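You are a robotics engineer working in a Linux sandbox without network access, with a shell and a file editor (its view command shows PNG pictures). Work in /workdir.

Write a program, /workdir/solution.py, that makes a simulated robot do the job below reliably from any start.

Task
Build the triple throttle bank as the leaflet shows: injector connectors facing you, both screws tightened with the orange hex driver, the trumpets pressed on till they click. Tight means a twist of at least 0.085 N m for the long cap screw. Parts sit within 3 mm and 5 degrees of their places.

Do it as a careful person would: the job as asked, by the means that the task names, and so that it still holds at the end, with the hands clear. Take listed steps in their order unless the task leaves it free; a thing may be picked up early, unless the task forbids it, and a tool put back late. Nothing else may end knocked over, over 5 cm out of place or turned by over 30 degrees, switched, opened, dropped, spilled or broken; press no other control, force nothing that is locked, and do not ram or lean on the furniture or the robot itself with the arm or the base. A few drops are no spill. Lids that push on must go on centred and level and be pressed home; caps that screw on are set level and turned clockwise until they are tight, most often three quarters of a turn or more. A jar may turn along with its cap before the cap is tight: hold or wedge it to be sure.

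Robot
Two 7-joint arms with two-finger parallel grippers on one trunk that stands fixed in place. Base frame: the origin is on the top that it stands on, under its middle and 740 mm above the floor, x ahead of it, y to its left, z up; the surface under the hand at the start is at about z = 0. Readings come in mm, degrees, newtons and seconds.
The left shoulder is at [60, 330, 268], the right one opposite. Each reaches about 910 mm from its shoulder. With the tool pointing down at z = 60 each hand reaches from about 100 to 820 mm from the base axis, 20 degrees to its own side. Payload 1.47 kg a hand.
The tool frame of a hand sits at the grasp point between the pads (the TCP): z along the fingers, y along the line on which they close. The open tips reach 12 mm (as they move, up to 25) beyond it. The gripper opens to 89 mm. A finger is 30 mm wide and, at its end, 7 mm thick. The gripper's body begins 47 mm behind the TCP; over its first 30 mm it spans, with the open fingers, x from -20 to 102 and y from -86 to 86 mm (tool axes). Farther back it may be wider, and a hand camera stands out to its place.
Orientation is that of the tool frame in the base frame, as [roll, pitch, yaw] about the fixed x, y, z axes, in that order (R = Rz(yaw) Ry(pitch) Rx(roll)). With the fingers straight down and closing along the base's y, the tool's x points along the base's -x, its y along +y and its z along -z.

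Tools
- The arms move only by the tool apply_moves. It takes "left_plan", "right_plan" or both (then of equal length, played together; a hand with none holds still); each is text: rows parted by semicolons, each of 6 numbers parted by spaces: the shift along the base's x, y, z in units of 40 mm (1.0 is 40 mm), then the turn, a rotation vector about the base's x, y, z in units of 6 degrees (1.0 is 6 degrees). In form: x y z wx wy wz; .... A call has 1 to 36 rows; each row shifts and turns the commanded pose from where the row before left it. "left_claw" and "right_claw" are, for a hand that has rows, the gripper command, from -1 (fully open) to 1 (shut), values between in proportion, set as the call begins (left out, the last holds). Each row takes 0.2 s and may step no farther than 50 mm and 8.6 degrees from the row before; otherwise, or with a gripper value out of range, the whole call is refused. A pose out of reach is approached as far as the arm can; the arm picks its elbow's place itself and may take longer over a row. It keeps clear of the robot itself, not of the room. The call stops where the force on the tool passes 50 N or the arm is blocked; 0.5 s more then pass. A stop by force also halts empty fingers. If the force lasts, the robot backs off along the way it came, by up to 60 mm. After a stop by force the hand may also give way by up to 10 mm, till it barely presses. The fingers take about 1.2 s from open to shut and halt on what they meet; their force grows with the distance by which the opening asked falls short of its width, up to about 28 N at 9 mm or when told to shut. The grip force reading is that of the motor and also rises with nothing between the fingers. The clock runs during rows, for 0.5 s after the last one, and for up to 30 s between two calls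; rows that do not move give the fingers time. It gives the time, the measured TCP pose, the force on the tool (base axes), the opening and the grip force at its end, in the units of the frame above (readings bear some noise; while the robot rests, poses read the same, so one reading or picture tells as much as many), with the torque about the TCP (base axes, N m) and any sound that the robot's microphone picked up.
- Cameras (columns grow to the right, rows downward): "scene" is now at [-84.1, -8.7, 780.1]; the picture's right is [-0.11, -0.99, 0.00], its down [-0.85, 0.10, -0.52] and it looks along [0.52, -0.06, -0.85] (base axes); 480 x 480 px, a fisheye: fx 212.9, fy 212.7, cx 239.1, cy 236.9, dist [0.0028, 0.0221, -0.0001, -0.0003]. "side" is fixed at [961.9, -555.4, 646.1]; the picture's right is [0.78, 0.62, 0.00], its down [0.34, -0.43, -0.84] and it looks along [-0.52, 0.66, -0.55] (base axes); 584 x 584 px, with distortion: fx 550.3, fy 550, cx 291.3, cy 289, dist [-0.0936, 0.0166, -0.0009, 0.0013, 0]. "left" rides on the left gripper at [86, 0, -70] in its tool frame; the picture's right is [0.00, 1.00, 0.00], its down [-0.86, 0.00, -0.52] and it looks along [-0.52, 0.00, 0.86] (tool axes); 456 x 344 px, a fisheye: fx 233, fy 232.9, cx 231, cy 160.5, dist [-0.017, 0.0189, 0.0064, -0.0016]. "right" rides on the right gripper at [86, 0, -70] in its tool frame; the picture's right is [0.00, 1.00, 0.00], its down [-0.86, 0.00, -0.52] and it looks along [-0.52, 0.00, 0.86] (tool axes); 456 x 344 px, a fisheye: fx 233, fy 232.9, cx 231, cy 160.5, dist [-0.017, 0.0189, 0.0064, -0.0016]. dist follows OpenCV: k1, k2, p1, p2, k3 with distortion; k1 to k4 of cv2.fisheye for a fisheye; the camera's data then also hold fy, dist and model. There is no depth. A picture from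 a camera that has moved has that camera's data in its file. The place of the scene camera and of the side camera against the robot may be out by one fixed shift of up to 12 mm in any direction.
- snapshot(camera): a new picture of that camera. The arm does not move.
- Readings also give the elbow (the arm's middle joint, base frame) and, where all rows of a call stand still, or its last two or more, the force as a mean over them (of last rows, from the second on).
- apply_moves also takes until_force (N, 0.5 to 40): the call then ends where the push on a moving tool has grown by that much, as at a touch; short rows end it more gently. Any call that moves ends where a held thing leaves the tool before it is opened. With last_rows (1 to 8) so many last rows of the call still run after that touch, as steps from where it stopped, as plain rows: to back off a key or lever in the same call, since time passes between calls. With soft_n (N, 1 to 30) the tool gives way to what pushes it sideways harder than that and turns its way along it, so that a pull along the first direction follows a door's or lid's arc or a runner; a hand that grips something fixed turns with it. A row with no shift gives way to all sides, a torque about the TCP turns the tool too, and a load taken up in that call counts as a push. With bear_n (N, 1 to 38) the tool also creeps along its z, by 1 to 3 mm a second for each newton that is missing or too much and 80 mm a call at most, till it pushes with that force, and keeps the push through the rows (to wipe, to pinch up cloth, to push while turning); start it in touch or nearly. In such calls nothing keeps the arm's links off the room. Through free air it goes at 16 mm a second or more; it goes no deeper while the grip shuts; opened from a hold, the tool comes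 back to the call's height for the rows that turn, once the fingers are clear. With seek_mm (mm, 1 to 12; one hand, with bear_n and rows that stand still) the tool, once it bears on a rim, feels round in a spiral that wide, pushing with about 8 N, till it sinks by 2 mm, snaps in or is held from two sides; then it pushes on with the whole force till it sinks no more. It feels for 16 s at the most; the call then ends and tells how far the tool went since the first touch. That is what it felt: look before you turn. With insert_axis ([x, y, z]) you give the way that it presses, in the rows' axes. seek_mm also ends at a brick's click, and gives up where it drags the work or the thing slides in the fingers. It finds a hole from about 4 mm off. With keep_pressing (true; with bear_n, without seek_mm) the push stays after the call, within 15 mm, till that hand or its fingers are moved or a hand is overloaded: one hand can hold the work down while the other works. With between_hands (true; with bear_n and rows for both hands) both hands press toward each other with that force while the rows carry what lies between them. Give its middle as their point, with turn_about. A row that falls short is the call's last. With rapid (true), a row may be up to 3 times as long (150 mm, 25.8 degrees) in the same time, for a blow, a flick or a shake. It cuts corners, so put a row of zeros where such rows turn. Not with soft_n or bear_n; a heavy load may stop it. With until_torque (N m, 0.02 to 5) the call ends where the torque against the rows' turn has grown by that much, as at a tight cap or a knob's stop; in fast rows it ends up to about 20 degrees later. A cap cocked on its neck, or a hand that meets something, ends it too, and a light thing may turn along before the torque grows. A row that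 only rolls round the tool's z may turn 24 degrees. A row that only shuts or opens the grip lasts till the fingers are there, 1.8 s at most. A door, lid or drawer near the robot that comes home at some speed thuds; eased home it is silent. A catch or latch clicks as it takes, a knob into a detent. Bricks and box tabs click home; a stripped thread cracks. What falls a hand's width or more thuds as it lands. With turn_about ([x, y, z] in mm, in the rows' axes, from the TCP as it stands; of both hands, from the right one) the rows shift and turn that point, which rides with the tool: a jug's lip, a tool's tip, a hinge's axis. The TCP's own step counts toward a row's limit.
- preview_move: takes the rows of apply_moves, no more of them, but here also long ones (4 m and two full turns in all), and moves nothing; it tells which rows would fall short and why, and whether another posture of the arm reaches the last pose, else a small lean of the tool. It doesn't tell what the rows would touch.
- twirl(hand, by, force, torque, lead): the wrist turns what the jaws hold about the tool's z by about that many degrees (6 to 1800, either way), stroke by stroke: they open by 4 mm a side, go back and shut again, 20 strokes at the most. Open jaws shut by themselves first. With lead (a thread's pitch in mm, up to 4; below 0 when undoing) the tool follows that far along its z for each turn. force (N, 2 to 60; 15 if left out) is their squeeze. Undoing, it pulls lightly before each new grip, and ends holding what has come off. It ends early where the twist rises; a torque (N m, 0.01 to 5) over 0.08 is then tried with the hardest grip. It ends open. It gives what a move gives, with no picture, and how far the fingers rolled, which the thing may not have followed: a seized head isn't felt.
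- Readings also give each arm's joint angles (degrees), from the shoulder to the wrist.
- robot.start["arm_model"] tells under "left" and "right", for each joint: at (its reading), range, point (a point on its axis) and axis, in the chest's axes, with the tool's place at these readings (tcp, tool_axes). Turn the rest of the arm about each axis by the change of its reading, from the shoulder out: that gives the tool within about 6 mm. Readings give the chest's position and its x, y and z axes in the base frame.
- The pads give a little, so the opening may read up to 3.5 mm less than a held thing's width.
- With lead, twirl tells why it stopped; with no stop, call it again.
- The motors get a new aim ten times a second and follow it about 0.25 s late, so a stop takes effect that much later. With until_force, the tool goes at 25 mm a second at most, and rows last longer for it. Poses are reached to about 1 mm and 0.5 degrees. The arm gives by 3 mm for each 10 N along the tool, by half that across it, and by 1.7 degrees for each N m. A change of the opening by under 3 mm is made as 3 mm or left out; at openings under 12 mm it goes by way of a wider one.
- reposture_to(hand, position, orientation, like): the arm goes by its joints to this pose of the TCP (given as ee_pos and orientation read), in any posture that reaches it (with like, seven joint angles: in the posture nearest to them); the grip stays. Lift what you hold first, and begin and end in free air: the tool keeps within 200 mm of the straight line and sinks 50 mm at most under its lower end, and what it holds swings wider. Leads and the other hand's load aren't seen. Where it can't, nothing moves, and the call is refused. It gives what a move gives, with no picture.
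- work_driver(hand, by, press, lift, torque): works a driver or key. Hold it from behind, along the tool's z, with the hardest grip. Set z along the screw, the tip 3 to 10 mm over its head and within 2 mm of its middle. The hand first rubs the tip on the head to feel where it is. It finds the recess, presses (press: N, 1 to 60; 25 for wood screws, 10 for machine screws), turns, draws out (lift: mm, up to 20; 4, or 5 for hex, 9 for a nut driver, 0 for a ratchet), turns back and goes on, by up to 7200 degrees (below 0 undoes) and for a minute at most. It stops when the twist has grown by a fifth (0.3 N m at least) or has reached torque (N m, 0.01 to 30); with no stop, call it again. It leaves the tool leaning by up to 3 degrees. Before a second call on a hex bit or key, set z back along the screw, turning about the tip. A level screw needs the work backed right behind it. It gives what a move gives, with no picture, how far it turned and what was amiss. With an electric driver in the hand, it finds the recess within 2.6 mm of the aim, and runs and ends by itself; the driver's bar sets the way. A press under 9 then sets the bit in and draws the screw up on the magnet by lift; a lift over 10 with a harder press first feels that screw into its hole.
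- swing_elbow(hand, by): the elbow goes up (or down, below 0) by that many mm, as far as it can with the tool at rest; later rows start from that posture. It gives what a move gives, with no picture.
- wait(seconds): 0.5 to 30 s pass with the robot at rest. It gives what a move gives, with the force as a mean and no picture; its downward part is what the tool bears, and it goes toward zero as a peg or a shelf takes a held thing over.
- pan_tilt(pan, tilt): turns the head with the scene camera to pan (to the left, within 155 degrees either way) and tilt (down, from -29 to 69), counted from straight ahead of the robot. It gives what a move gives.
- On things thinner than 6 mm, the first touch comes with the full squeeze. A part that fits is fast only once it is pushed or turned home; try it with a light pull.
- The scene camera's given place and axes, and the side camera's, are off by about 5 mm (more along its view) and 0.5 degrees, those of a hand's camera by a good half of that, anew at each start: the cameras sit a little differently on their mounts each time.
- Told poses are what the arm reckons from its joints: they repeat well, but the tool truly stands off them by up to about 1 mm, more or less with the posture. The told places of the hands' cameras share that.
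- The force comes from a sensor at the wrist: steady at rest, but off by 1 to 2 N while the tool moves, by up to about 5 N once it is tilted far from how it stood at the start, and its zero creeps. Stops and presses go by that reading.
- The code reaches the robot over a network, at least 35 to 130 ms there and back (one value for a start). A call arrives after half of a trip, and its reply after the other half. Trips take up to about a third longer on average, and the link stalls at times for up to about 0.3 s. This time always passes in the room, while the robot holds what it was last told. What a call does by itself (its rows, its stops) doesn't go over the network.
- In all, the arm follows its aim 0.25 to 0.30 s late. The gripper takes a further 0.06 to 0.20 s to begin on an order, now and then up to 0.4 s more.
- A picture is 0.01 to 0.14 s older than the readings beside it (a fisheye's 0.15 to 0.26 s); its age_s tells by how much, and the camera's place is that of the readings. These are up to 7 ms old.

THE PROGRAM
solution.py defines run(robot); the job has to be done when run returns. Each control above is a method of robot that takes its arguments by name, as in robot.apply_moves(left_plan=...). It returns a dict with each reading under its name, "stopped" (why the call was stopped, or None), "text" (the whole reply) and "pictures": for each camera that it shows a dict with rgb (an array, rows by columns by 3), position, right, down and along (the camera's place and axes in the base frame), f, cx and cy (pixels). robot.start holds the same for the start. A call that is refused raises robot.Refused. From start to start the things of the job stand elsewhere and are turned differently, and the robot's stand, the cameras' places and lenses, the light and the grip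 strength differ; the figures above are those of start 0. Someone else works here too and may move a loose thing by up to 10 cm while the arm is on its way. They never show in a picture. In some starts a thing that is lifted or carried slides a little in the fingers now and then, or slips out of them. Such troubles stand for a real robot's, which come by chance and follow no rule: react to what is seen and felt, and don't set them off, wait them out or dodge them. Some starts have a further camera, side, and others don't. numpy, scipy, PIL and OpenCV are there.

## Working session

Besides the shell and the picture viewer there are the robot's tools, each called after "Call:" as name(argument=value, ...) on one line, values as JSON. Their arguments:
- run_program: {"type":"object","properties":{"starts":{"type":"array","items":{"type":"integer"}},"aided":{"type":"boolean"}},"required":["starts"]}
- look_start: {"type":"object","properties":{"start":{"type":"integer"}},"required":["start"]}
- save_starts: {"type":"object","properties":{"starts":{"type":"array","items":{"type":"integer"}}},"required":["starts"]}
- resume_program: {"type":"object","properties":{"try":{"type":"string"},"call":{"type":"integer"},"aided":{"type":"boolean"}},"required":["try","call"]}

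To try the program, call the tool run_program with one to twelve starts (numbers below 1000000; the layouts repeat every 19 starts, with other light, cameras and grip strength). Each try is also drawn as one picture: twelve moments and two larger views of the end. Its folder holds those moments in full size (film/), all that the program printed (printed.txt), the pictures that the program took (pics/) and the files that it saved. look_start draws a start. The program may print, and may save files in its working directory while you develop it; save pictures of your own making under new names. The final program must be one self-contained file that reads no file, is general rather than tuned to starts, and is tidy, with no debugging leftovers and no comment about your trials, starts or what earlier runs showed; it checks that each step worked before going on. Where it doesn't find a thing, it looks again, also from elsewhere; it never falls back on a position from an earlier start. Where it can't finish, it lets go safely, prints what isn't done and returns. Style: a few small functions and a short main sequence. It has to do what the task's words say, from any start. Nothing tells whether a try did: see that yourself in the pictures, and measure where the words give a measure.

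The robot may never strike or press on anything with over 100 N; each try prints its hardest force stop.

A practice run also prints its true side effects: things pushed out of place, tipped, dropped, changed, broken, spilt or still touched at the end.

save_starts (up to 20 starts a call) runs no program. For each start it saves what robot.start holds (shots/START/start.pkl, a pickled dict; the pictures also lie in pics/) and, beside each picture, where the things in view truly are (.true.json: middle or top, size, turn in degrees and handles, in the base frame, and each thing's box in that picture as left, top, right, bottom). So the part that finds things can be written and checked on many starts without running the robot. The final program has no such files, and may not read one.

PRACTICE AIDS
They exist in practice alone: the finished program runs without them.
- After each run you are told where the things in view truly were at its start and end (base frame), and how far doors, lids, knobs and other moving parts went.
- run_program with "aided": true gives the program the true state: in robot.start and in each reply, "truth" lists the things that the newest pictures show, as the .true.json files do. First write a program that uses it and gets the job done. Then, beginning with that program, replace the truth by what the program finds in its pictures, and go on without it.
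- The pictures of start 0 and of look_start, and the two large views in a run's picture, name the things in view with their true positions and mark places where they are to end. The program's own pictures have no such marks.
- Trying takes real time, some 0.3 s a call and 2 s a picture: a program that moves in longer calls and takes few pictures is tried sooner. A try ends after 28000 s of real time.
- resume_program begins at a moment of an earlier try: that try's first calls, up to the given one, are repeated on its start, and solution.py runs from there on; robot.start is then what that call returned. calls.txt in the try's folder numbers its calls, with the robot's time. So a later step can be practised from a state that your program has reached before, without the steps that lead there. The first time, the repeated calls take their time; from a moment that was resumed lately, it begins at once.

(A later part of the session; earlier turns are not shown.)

```bash
cd /workdir && wc -l src/*.py && ls dev
```

```text
   83 src/a_geometry.py
  126 src/b_things.py
  196 src/c_vision.py
   80 src/d_search.py
  212 src/e_arm.py
  230 src/f_cell.py
  238 src/g_handling.py
  228 src/h_steps.py
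 1393 total
__pycache__
build.py
cov.py
drops.py
dry.py
e1.py
ed.py
exp.py
fitbody.py
kin.py
lay.py
lying.py
mont.py
off.py
reach.py
reach2.py
rec.py
recog.py
show.py
slips.py
sm.sh
sol.py
spy.py
t1.py
t10.py
t11.py
t12.py
t13.py
t14.py
t15.py
t16.py
t17.py
t18.py
t19.py
t2.py
t20.py
t21.py
t22.py
t23.py
t24.py
t25.py
t26.py
t27.py
t28.py
t29.py
t3.py
t30.py
t4.py
t5.py
t6.py
t7.py
t8.py
t9.py
tr.sh
vis.py
wrapper.py
xlib.py
```

```bash
cd /workdir && cat src/a_geometry.py src/b_things.py
```

```text
"""Builds the triple throttle bank: seals, injectors, spacers, rail, screws, trumpets.

Poses are 4 x 4 matrices in the base frame; lengths are in mm, angles in degrees.
"""
from collections import namedtuple
from contextlib import contextmanager, suppress
from copy import copy
from itertools import product

import cv2
import numpy as np
from numpy.linalg import inv, norm
from scipy.spatial.distance import cdist
from scipy.spatial.transform import Rotation


class Trouble(Exception):
    """A step that did not work."""


class Dropped(Trouble):
    """The held part has left the hand."""


# ---------------------------------------------------------------- geometry

def pose(x=0, y=0, z=0, rx=0, ry=0, rz=0):
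    """A shift and a turn (as a rotation vector)."""
    T = np.eye(4)
    T[:3, :3] = cv2.Rodrigues(np.radians([float(rx), ry, rz]))[0]
    T[:3, 3] = x, y, z
    return T


def apply(T, points):
    return np.asarray(points, float) @ T[:3, :3].T + T[:3, 3]


def place(T):
    return T[:3, 3]


def heading(T):
    return np.degrees(np.arctan2(T[1, 0], T[0, 0]))


def slant(T):
    """How far a pose's z axis is from upright, either way up."""
    return np.degrees(np.arccos(min(1, abs(T[2, 2]))))


def turn_between(a, b):
    """The rotation vector, in base axes, that turns pose a into pose b."""
    return Rotation.from_matrix(b[:3, :3] @ a[:3, :3].T).as_rotvec(degrees=True)


def wrap(angle):
    return (angle + 180) % 360 - 180


def highest(scored):
    return max(scored, key=lambda entry: entry[0])


def circle(r, z, x=0, y=0, n=24):
    a = np.arange(n) * 2 * np.pi / n
    return np.c_[x + r * np.cos(a), y + r * np.sin(a), np.full(n, z)]


def tube(r, z0, z1, x=0, y=0, n=24):
    return np.vstack([circle(r, z0, x, y, n), circle(r, z1, x, y, n)])


def block(xs, ys, zs):
    return np.array(list(product(xs, ys, zs)), float)


def rim(r, z, x=0, y=0, bright_inside=True):
    """A round edge as pairs of points, with its brighter side to the left."""
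    points = circle(r, z, x, y, int(12 + 1.5 * r))[::1 if bright_inside else -1]
    return np.stack([points, np.roll(points, -1, 0)], 1)


# ---------------------------------------------------------------- the things

BENCH_RGB = np.array([54, 82, 100])
# The mix of R, G, B that brings a colour out, and its bounds in (log R/G, log B/G).
COLOURS = {
    "red": ((1, -1, 0), (0.4, -0.5), (9, 0.7)),
    "green": ((-0.4, 1, -0.6), (-9, -9), (-0.5, -0.25)),
    "brass": ((0.5, 0.5, -1), (-0.42, -9), (0.6, -0.12)),
    "blue": ((0, -1.2, 1), (-9, 0.42), (0.2, 9)),
    "orange": ((1, 0, -1), (0.3, -9), (9, -0.25)),
    "grey": ((0.33, 0.33, 0.33), (-0.16, -0.16), (0.16, 0.16)),
    "steel": ((1, 0, -1), (-0.28, -0.16), (0.16, 0.3)),
    "black": ((-0.6, -0.2, -0.2), None, None),
    "bench": (None, (-0.6, 0.03), (-0.2, 0.33)),
}

ANY_YAW = range(-180, 180, 15)
Part = namedtuple("Part", "kind pose score", defaults=[1])
# The finger tips' height on a part, its width, the opening asked, and the turns and shifts to choose from.
Grip = namedtuple("Grip", "tips width squeeze yaws shifts", defaults=(0, ANY_YAW, (0, -7, 7)))


class Kind:
    """A part's looks, as it stands upright, and how it is held.

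    solids are the convex pieces in its colour, and faint those that give no clear outline as it stands;
    front and back are pieces in other colours that show before and behind them; marks are the edges
    on its faces; sunk is how deep it stands in a holder.
    """

    def __init__(self, name, colour, grip, solids, front=(), back=(), faint=(), marks=(), headings=1, sunk=0):
        self.name, self.colour, self.grip, self.marks, self.sunk = name, colour, grip, marks, sunk
        self.solids, self.front, self.back, self.coloured = solids, front, back, [*solids, *faint]
        self.pieces = [*self.coloured, *front, *back]
        self.corners = np.vstack(self.pieces)
        self.height, self.span = self.corners[:, 2].max(), np.ptp(self.corners[:, :2], axis=0).max()
        self.rests = [pose(z=4 if sunk else 0, rz=a) for a in np.arange(headings) * 360 / headings]
        self.round, self.freedom = headings == 1, (4, 4, 0, 0, 0, 8 * (headings > 1))
        self.standing, self.frame, self.fallen = self, np.eye(4), []

    def lies(self, at, height, width, tilt=90, roll=90, tips=1, colour=None):
        """Adds a way of lying, as a kind whose x runs toward the side that is to come up.

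        The point of the part that is given lies at a height over that kind's origin, where it is gripped.
        """
        frame = pose(z=height, ry=tilt) @ pose(rz=roll) @ pose(*np.negative(at))
        groups = [[apply(frame, piece) for piece in group] for group in (self.coloured, self.front, self.back)]
        kind = Kind(f"fallen {self.name}", colour or self.colour, Grip(tips, width, self.grip.squeeze), *groups,
                    headings=72 if max(self.span, self.height) > 100 else 24)
        kind.standing, kind.frame = self, frame
        if self.span > 100:  # one end may rest on something
            kind.freedom = (4, 4, 3, 3, 0, 8)
        self.fallen.append(kind)

    def edges(self, view, T):
        return np.vstack([view.outline(self.solids, T, self.front), *self.marks])

    def sure_edges(self, view, T):
        """The edges that show whatever stands behind the part."""
        return np.vstack(self.marks) if self.marks and self.colour in ("brass", "grey") else self.edges(view, T)


SEAL = Kind("seal", "red", Grip(3.5, 22, 20.5), [tube(12.5, 0, 12)])
CONNECTOR = pose(z=35.15, ry=-22)
INJECTOR = Kind("injector", "green", Grip(55, 12, yaws=range(-90, 91, 15)),
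                [tube(9.85, 22.7, 50.5), apply(CONNECTOR, block((4, 23.5), (-5.9, 5.9), (-4.25, 4.25)))],
                [tube(5.8, 49.5, 68), apply(CONNECTOR, block((23.5, 23.6), (-4.5, 4.5), (-5.5, 2.75)))],
                [tube(8, 0, 20)], headings=18)
SPACER = Kind("spacer", "brass", Grip(14, 14.6), [tube(7.3, 0, 30)],
              marks=[rim(7.4, 29.7), rim(3.3, 29.7, bright_inside=False)])
RAIL = Kind("rail", "red", Grip(17, 18, 0, (-90, 90), range(-40, 41, 10)),
            [block((-8.4, 8.4), (y, y + 17), (15, 31.5)) for y in range(-102, 102, 17)]
            + [np.vstack([tube(8.7, 0, 5, 25, y), block([0], (y - 8.7, y + 8.7), (0, 5))]) for y in (-40, 40)],
            back=[tube(6, 17, 29, 0, y) for y in (-106, 112, 124)],
            faint=[tube(11, 0, 15, 0, y) for y in (-80, 0, 80)]
            + [block((0, 8), (y - 8, y + 8), (0, 15)) for y in (-40, 40)],
            marks=[rim(3.6, 4.5, 25, y, False) for y in (-40, 40)], headings=72)
SCREW = Kind("screw", "grey", Grip(42, 10, shifts=[-6]), [tube(3, 0, 28)], faint=[tube(3, 28, 45), tube(5, 45, 51)],
             marks=[rim(2.9, 50.5, bright_inside=False)], sunk=26)
DRIVER = Kind("driver", "orange", Grip(89, 27, 0, range(-120, 181, 60), [0]),
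              [np.vstack([circle(r, z, n=6) for r, z in ((8.2, 73), (15.5, 87), (15.5, 145.5), (13.5, 151))])],
              back=[tube(3, 0, 73)], marks=[rim(8.7, 151.6, bright_inside=False)], headings=9, sunk=50)
BIT = Kind("bit", "black", None, [tube(2.9, 0, 55)])
TRUMPET = Kind("trumpet", "blue", Grip(28, 53.6, shifts=[0]),
               [tube(24.2, 0, 13), tube(20, 13, 43), tube(26.8, 43.3, 46)])

SEAL.lies((0, 0, 8), 12.5, 22)
INJECTOR.lies((7, 0, 42), 9.85, 33)
INJECTOR.lies((7, 0, 42), 9.85, 33, roll=-90)
SPACER.lies((0, 0, 25), 7.3, 14.6)
RAIL.lies((13, 40, 4), 24, 17.4, tilt=94, roll=180, tips=24)
RAIL.lies((30, 40, 16.5), 15, 17.4, tilt=180, roll=180, tips=15)
SCREW.lies((0, 0, 48), 5, 10, tilt=87.5, colour="steel")
DRIVER.lies((0, 0, 105), 13.5, 30)
TRUMPET.lies((0, 0, 38), 26.5, 53.6, tilt=86.7, tips=8)
TRUMPET.lies((0, 0, 24), 22, 48.4, tilt=180, tips=22)

SEATS = [(0, y) for y in (-80, 0, 80)]
POSTS = [(25, y) for y in (-40, 40)]
BORES = [(-50, y) for y in (-80, 0, 80)]
BODY_EDGES = np.vstack(
    [rim(16.6, 49, *at) for at in SEATS] + [rim(8.1, 44, *at, False) for at in SEATS]
    + [rim(11.6, 66, *at) for at in POSTS] + [rim(2.85, 59, *at, False) for at in POSTS]
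    + [rim(20.55, 83.5, *at) for at in BORES] + [rim(16.7, 83.5, *at, False) for at in BORES])


def reach_of_tips(width):
    """How far the finger tips stand beyond the TCP at an opening."""
    return np.sqrt(55 ** 2 - (width / 2 - 8.9) ** 2) - 30


def finger_boxes(width):
    """The fingers and their links, in tool axes."""
    tip = reach_of_tips(width)
    return [((-x, x), sorted([side * width / 2, side * (width / 2 + thick)]), (-85, tip - short))
            for x, thick, short in ((15, 8, 0), (15, 14, 14), (15, 32, 48), (9, 56 - 0.11 * width, 60))
            for side in (-1, 1)]


def hand_boxes(width):
    """The fingers, the gripper's body and the camera, in tool axes."""
    return finger_boxes(width) + [((-30, 30), (-53, 53), (-90, -47)), ((-38, 38), (-53, 53), (-160, -90)),
                                  ((-46, 46), (-46, 46), (-250, -150)),
                                  ((-63, 0), (-20, 20), (-140, -83)), ((0, 104), (-18, 18), (-150, -68))]
```

```bash
cd /workdir && cat src/e_arm.py src/f_cell.py
```

```text
# ---------------------------------------------------------------- the arms

CAMERA_MOUNT = np.array([86.2, 0, -70])
ELBOW_LIMIT = -88  # a sign hangs behind the robot


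def down(x, y, z, yaw=0, lean=0):
    """A tool pose with the fingers down; with lean they point away from the camera's side."""
    return pose(x, y, z, rz=yaw) @ pose(rx=180) @ pose(ry=-lean)


def raised(T, by):
    return pose(z=by) @ T


def gap_to_boxes(points, boxes):
    low, high = np.transpose(boxes, (2, 0, 1))[:, :, None]
    beyond = np.maximum(low - points, points - high)
    return (norm(np.maximum(beyond, 0), axis=2) + np.minimum(beyond.max(2), 0)).min(initial=99)


def gap_to_rod(points, a, b, radius):
    along = np.clip((points - a) @ (b - a) / ((b - a) @ (b - a)), 0, 1)
    return norm(points - a - along[:, None] * (b - a), axis=1).min(initial=999) - radius


class Arm:
    def __init__(self, cell, name):
        self.cell, self.name, self.side = cell, name, 1 if name == "left" else -1
        model, chest = cell.reply["arm_model"][name], pose(*cell.reply["chest position"])
        chest[:3, :3] = np.transpose(cell.reply["chest axes"])
        self.angles0, self.tool0 = np.array(model["at"]), chest @ pose(*model["tcp"])
        self.tool0[:3, :3] = chest[:3, :3] @ np.transpose(model["tool_axes"])
        self.points0 = apply(chest, model["point"])
        self.axes0 = model["axis"] @ chest[:3, :3].T / norm(model["axis"], axis=1, keepdims=True)
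        self.lens_fix, self.offsets = np.eye(4), []
        self.body = self.held = None

    def read(self, what):
        return np.array(self.cell.reply[f"{self.name}_{what}"], float)

    @property
    def width(self):
        return float(self.read("width"))

    @property
    def tool(self):
        """The tool's pose, in the frame of the camera's readings."""
        T = pose(*(self.read("ee_pos") - np.mean(self.offsets or [0], 0)))
        T[:3, :3] = Rotation.from_euler("xyz", self.read("orientation"), degrees=True).as_matrix()
        return T

    @property
    def load(self):
        """The box round the held part, in tool axes."""
        if self.held is None:
            return []
        points = apply(self.held.pose, self.held.kind.corners)
        return [np.c_[points.min(0), points.max(0)]]

    @property
    def carried(self):
        """The held part, in the base frame."""
        return self.held._replace(pose=self.tool @ self.held.pose)

    def azimuth(self, T):
        x, y, _ = place(T) - self.points0[1]
        return np.degrees(np.arctan2(y, x))

    def joints(self, angles):
        """The tool's pose and each joint's point and axis."""
        T, points, axes = np.eye(4), [], []
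        for point, axis, angle in zip(self.points0, self.axes0, angles - self.angles0):
            points.append(apply(T, point))
            axes.append(T[:3, :3] @ axis)
            turn = pose(0, 0, 0, *axis * angle)
            turn[:3, 3] = point - apply(turn, point)
            T = T @ turn
        return T @ self.tool0, np.array(points), np.array(axes)

    def solve(self, tool, first):
        """The joint angles for a tool pose with the first joint given, if there are any."""
        inward = -self.side * self.azimuth(tool)
        q = np.array([first, 0, inward - first, 125, 0, 55, inward + self.side * heading(tool)])
        for _ in range(25):
            T, points, axes = self.joints(q)
            error = np.r_[(place(tool) - place(T)) / 5, turn_between(T, tool)]
            if abs(error).max() < 0.03:
                q = wrap(q)
                return q if (abs(q) < (120, 65, 110, 172, 90, 140, 162)).all() else None
            J = np.c_[np.radians(np.cross(axes, place(T) - points)) / 5, axes][1:].T
            step = np.linalg.solve(J.T @ J + 1e-3 * np.eye(6), J.T @ error)
            q[1:] += step * min(1, 25 / abs(step).max())
        return None

    def hand_room(self, tool, width=None):
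        """The gap to the things on the bench, of the hand as it is or of the bare hand at an opening."""
        points = apply(inv(tool), self.cell.obstacles)
        points = points[norm(points - (0, 0, -50), axis=1) < 230]
        return gap_to_boxes(points, hand_boxes(width) if width else hand_boxes(self.width) + self.load)

    def link_room(self, angles):
        """The gap between the arm's links and the tall things round it."""
        tool, p, a = self.joints(angles)
        housing = p[1] - 78 * self.side * a[1]
        rods = [(p[1], housing, 54), (housing, housing + 0.45 * (p[2] - housing), 62),
                (p[1], p[2], 52), (p[3], p[4], 56), (p[4] - 45 * a[5], p[4] + 45 * a[5], 48),
                (p[4], apply(tool, (0, 0, -240)), 48)]
        tall = self.cell.obstacles[self.cell.obstacles[:, 2] > 110]
        behind = p[3, 0] - 60 * abs(a[3, 0]) - ELBOW_LIMIT
        return min(behind, *(gap_to_rod(tall, *rod) for rod in rods))

    def posture(self, tool):
        """The usual joint angles for a tool pose, or others that leave the links more room."""
        least = 55 if self.held and self.held.kind is DRIVER else 30  # driving swings the shoulder inward
        usual, best = max(least, -0.6 * self.side * self.azimuth(tool)), (4, None)
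        for first in usual + np.array([0, 15, -15, 30, -30, 50, -50]):
            q = self.solve(tool, first)
            if q is not None:
                best = max(best, (self.link_room(q), q), key=lambda b: b[0])
            if best[0] > 18:
                break
        return best[1]

    def way_room(self, way):
        """The least gap on a way by the joints, its two ends apart."""
        stops = np.vstack([np.linspace(a, b, 3 + int(abs(b - a).max() / 3))
                           for a, b in zip(way, way[1:])])
        tools = [self.joints(q)[0] for q in stops]
        low = 55 + max([box[2][1] for box in self.load], default=25)
        gaps = [min(self.hand_room(T), self.link_room(q) + 5, T[2, 3] - low) for T, q in zip(tools, stops)]
        for end in (0, -1):
            gaps[:] = [max(g, 20) if g > min(gaps[end], 8) - 1 and norm(place(T) - place(tools[end])) < 40
                       else g for g, T in zip(gaps, tools)]
        return min(gaps)

    def routes(self, goal):
        yield [goal]
        for z in (150, 200, 260, 340):
            start, end = ([raised(T, z - T[2, 3])] * int(z > T[2, 3] + 10) for T in (self.tool, goal))
            yield start + end + [goal]
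            yield start + [down(420, 330 * self.side, z)] + end + [goal]

    def travel(self, goal):
        """Goes to a pose by the first route that is well clear of everything."""
        best = (2, None, None)
        for route in self.routes(goal):
            way = [self.read("joint angles"), *map(self.posture, route)]
            if all(q is not None for q in way):
                best = max(best, (self.way_room(way), route, way[1:]), key=lambda b: b[0])
            if best[0] > 17:
                break
        if best[1] is None:
            raise Trouble(f"the {self.name} hand has no free way to {place(goal).round()}")
        for T, q in zip(*best[1:]):
            angles = Rotation.from_matrix(T[:3, :3]).as_euler("xyz", degrees=True)
            if self.cell.call("reposture_to", hand=self.name, position=place(T).tolist(),
                              orientation=angles.tolist(), like=q.tolist()):
                raise Trouble(self.cell.reply["stopped"])

    def move(self, goal, step=30, **options):
        """Goes straight to a pose; tells why it stopped, if it did."""
        shift, turn = place(goal) - place(self.tool), turn_between(self.tool, goal)
        turn[abs(turn) < 0.3] = 0
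        rows = min(36, 1 + int(max(norm(shift) / step, norm(turn) / 8)))
        row = " ".join(f"{v:.5f}" for v in np.r_[shift / 40, turn / 6] / rows)
        return self.cell.call("apply_moves", **{f"{self.name}_plan": ";".join([row] * rows)}, **options)

    def settle(self, goal):
        """Goes gently to a pose and makes up for what it falls short by."""
        for share in (1, 0.7, 0.5, 0.4, 0.4):
            error = place(goal) - place(self.tool)
            if norm(error * (1, 1, 0.3)) < 0.45 and norm(turn_between(self.tool, goal)) < 0.6:
                return
            if self.move(pose(*(share - 1) * error) @ goal, 5, until_force=8):
                raise Trouble(f"the {self.name} hand met something")

    def lower(self, by, force, step=2):
        """Goes down till it pushes with that force; tells whether it did."""
        return bool(self.move(raised(self.tool, -by), step, until_force=force))

    def push(self, force):
        """Pushes straight down and eases off; the aim leans toward the shoulder, as the arm gives outward."""
        way = apply(pose(rz=self.azimuth(self.tool)), (-0.35, 0, -1)) / 1.55
        self.lower(10, 3, 1)
        self.move(pose(*way * (force + 6)) @ self.tool, 1.2, until_force=force - 2)
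        self.move(pose(*way * -self.read("contact_force")[2]) @ self.tool, 3)

    def rise(self, by, step=15):
        self.move(raised(self.tool, by), step)

    def grip(self, width):
        claw = float(np.clip(1 - width / 44.5, -1, 1))
        self.cell.call("apply_moves", **{f"{self.name}_plan": "0 0 0 0 0 0", f"{self.name}_claw": claw})

    def look(self):
        self.cell.call("wait", seconds=0.5)
        picture = self.cell.robot.snapshot(camera=self.name)["pictures"][self.name]
        self.offsets.append(self.read("ee_pos") + self.tool[:3, :3] @ CAMERA_MOUNT - picture["position"])
        return View(picture, self)

    def view_pose(self, point, yaw, distance, lean=0):
        """The tool pose from which the camera sees a point from nearly above."""
        T = down(0, 0, 0, yaw, lean)
        return pose(*(point - apply(T, CAMERA_MOUNT + distance * np.array([-0.3, 0, 0.95])))) @ T

    def park(self):
        goal = down(420, 470 * self.side, 320)
        if norm(place(goal) - place(self.tool)) > 10:
            self.travel(goal)


# ---------------------------------------------------------------- what is known of the bench

Fixture = namedtuple("Fixture", "pose size")
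LOOSE = (RAIL, TRUMPET, DRIVER, INJECTOR, SEAL, SPACER, SCREW)
SURVEY = [(400, 420), (560, 420), (560, 100), (400, 100)]
SECOND_SURVEY = [(480, 260), (480, -60), (580, -60)]
SEARCH = block((360, 490, 620), range(-450, 451, 150), [210])
SCREW_BLOCK = 105  # the length of the block that the screws stand in


def sheet(xs, ys, z, spacing=8):
    return block(*(np.linspace(a, b, 2 + int((b - a) / spacing)) for a, b in (xs, ys)), [z])


BODY_TOP = np.vstack([sheet((-85, 47), (-150, 150), 12), sheet((-74, -26), (-134, 134), 84)]
                     + [circle(16.6, 49, *at) for at in SEATS] + [circle(11.6, 66, *at) for at in POSTS]
                     + [sheet((-26, x), (y - 4, y + 4), 58) for x, y in POSTS])
WHEEL = [block((-75, -25), (-130, -108), (25, 75))]
LEAFLET_FACE = np.vstack([sheet((-96, 96), (-214, 214), 4, 12),
                          apply(pose(99, ry=60), sheet((-306, 0), (-216, 216), 0, 9))])


def within(T, points, half_x, half_y):
    local = apply(inv(T), points)
    return (abs(local[..., 0]) < half_x) & (abs(local[..., 1]) < half_y)


def coincide(old, new):
    """Whether two parts were seen in one and the same place."""
    return (norm((apply(old.pose, old.kind.corners) - place(new.pose))[:, :2], axis=1).min() < 18
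            or old.kind is new.kind and norm(place(old.pose) - place(new.pose)) < 30)


class Cell:
    """The robot and its picture of the bench."""

    def __init__(self, robot):
        self.robot, self.reply = robot, robot.start
        self.arms = [Arm(self, "right"), Arm(self, "left")]
        self.arm, self.body, self.leaflet, self.holder = self.arms[0], None, None, None
        self.sounds = ""
        self.parts, self.built, self.fixtures, self.tried = [], [], [], []
        self.bare = np.zeros(GRID.shape[:2], bool)
        self.update_obstacles()

    def call(self, control, **arguments):
        try:
            self.reply = getattr(self.robot, control)(**arguments)
        except self.robot.Refused as refusal:
            raise Trouble(str(refusal)) from None
        self.sounds += str(self.reply.get("heard") or "")
        if "left the tool" in str(self.reply["stopped"]) and self.arm.held:
            check_hold(self.arm)
            raise Trouble(f"the {self.arm.held.kind.name} has shifted in the fingers")
        return self.reply["stopped"]

    def arm_for(self, T):
        """The arm on the side of a pose, with the other one out of its way."""
        self.arm, other = self.arms[::-1] if T[1, 3] > 0 else self.arms
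        other.park()
        return self.arm

    def update_obstacles(self, without=None):
        clouds = [apply(p.pose, p.kind.corners) for p in self.parts + self.built if p is not without]
        clouds += [apply(f.pose, sheet(*np.outer(f.size, (-0.5, 0.5)), 32)) for f in self.fixtures]
        clouds += [apply(T, cloud) for T, cloud in ((self.body, BODY_TOP), (self.leaflet, LEAFLET_FACE))
                   if T is not None]
        self.obstacles = np.vstack(clouds + [np.empty((0, 3))])

    @contextmanager
    def ignoring(self, part):
        self.update_obstacles(without=part)
        yield
        self.update_obstacles()

    def forget(self, part):
        self.parts = [p for p in self.parts if p is not part]
        self.update_obstacles()

    def renew(self, old, new):
        self.parts.append(new)
        self.forget(old)
        return new

    def add(self, part):
        self.built.append(part)
        self.update_obstacles()

    def find(self, kind):
        """The loose part of a kind that was seen best; it is searched for if none is known."""
        for _ in self.searches(kind):
            found = [(p.score + (p.kind is kind), p) for p in self.parts if p.kind.standing is kind]
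            if found:
                return highest(found)[1]
        raise Trouble(f"no {kind.name} was found")

    def searches(self, kind):
        """Looks for a kind of part from one place after another."""
        yield
        if kind is SCREW:
            for fixture in sorted(self.fixtures, key=lambda f: abs(max(f.size) - SCREW_BLOCK)):
                yield self.scan_for_screws(fixture)
        near = place(self.arm.tool)
        for spot in sorted(SEARCH, key=lambda spot: norm(spot - near) + 999 * (spot[1] * near[1] < 0)):
            with suppress(Trouble):
                self.arm_for(pose(*spot)).travel(down(*spot))
                self.note(self.arm.look(), kind)
            yield

    def scan_for_screws(self, fixture):
        arm, views = self.arm_for(fixture.pose), []
        arm.grip(89)
        for yaw in (-60, 0, 60):
            try:
                arm.travel(down(*place(fixture.pose)[:2], 120, yaw))
                views.append(arm.look())
            except Trouble:
                continue
        if len(views) > 1:
            spots = sheet(*np.outer(fixture.size, (-0.5, 0.5)), SCREW.height + 4, 0.8)
            self.parts += find_screws(views, apply(fixture.pose, spots))
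            self.update_obstacles()

    def free_spots(self, arm):
        """The places in easy reach that lie farthest from everything."""
        spots = block(range(400, 570, 20), arm.side * np.arange(120, 500, 20), [0])
        spots = sorted(spots, key=lambda s: -norm(self.obstacles[:, :2] - s[:2], axis=1).min())
        return [pose(*spot) for spot in spots[:20]]

    def taken(self, points, margin):
        """Which points lie under the body or the leaflet."""
        return (within(self.body @ pose(-19), points, 66 + margin, 150 + margin)
                | within(self.leaflet, points, 96 + margin, 210 + margin))

    def is_open(self, point):
        """Whether a point lies on the bench, and neither under the leaflet nor amid the body."""
        return (100 < point[0] < 700 and abs(point[1]) < 598 and not within(self.leaflet, point, 93, 207)
                and not within(self.body @ pose(-32), point, 50, 138))

    def sightings(self, view, kind, wanted):
        """The loose parts of a kind in a picture; a wanted kind may also have fallen over."""
        mounted = view.draw(WHEEL * (kind is SPACER), self.body)
        for part in self.built:
            mounted |= view.draw(part.kind.coloured * (part.kind.colour == kind.colour), part.pose)
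        ways = [kind] * (kind is not SCREW) + kind.fallen * (wanted and not (kind.sunk and self.holder is None))
        alike = [p for p in self.parts if kind is SEAL and p.kind.standing is RAIL]
        for blob in blobs(view.without(alike), ways[0].colour) if ways else ():
            if mounted[blob].mean() < 0.3 and on_bench(view, blob, self.body):
                part = max((recognise(view, way, blob) for way in ways), key=lambda p: p.score)
                if part.score > 0.5 and self.is_open(place(part.pose)):
                    yield part._replace(score=part.score - norm(place(view.eye) - place(part.pose)) / 1000)

    def note(self, view, wanted=None):
        """Brings the list of loose parts up to date with a picture."""
        bench = view.mask("bench")
        drawn = [view.draw(p.kind.solids, p.pose) for p in self.parts]
        self.parts = [p for p, d in zip(self.parts, drawn) if d.sum() < 30 or bench[d].mean() < 0.75]
        for kind in LOOSE:
            for new in self.sightings(view, kind, kind is wanted):
                rivals = [p for p in self.parts if p.kind.colour == kind.colour and coincide(p, new)]
                if new.score > 0.2 and all(p.kind.standing is kind and p.score < new.score
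                                           or kind is RAIL and p.kind.standing is SEAL for p in rivals):
                    self.parts = [p for p in self.parts if not any(p is r for r in rivals)] + [new]
        self.update_obstacles()

    def find_fixtures(self):
        """Whatever else stands on the bench, as boxes."""
        points = np.dstack([GRID, np.zeros(GRID.shape[:2])])
        covered = np.uint8(~self.bare & ~self.taken(points, 8))
        for part in self.parts:
            if part.kind is not DRIVER:
                cells = (apply(part.pose, part.kind.corners)[:, :2] - GRID[0, 0]) / CELL
                cv2.fillConvexPoly(covered, cv2.convexHull(np.int32(cells[:, ::-1])), 0)
        covered = cv2.morphologyEx(covered, cv2.MORPH_OPEN, np.ones((9, 9)))
        self.fixtures = []
        for contour in cv2.findContours(covered, cv2.RETR_EXTERNAL, cv2.CHAIN_APPROX_SIMPLE)[0]:
            middle, size, angle = cv2.minAreaRect(np.float32(GRID[0, 0] + CELL * contour[:, 0, ::-1]))
            if 25 < min(size) and max(size) < 250 and 250 < middle[0] < 640:
                self.fixtures.append(Fixture(pose(*middle, rz=angle), np.array(size)))
        self.update_obstacles()

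    def sweep(self, arm, spots):
        views = []
        for x, y in spots:
            arm.travel(down(x, y * arm.side, 300))
            views.append(arm.look())
        return views

    def map_bench(self, views):
        self.bare = np.max([flatten(view, view.mask("bench"), 0) for view in views], 0) > 0.5
        self.leaflet = find_leaflet(views, self.bare)
        self.update_obstacles()

    def calibrate(self, arm, body):
        """Fits the camera's mount, and the body as this arm sees it, from several sides."""
        views = []
        for y, yaw, distance in ((-90, 0, 125), (0, -70, 170), (0, 0, 210), (0, 70, 170), (90, 0, 125)):
            arm.travel(arm.view_pose(apply(body, (-15, y, 70)), yaw, distance))
            views.append(arm.look())
        for reach in (8, 3):
            body, share = fit_body(views, body, reach=reach, lens=1)
        if share < 0.6:
            raise Trouble("the throttle body is not seen clearly")
        arm.body = self.body = body

    def survey(self):
        """Each hand looks over its side of the bench and is calibrated on the body."""
        views = []
        self.arms[1].park()
        for arm in self.arms:
            own = self.sweep(arm, SURVEY)
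            body = find_body(own)
            if body is None:
                own += self.sweep(arm, SECOND_SURVEY)
                body = find_body(own)
            if body is None:
                raise Trouble("the throttle body was not found")
            views += own
            self.body = body
            self.map_bench(views)
            self.calibrate(arm, body)
            arm.park()
        self.map_bench(views)
        if self.leaflet is None:
            raise Trouble("the leaflet was not found, so the arms cannot keep clear of it")
        for view in views:
            self.note(view)
        self.find_fixtures()
```

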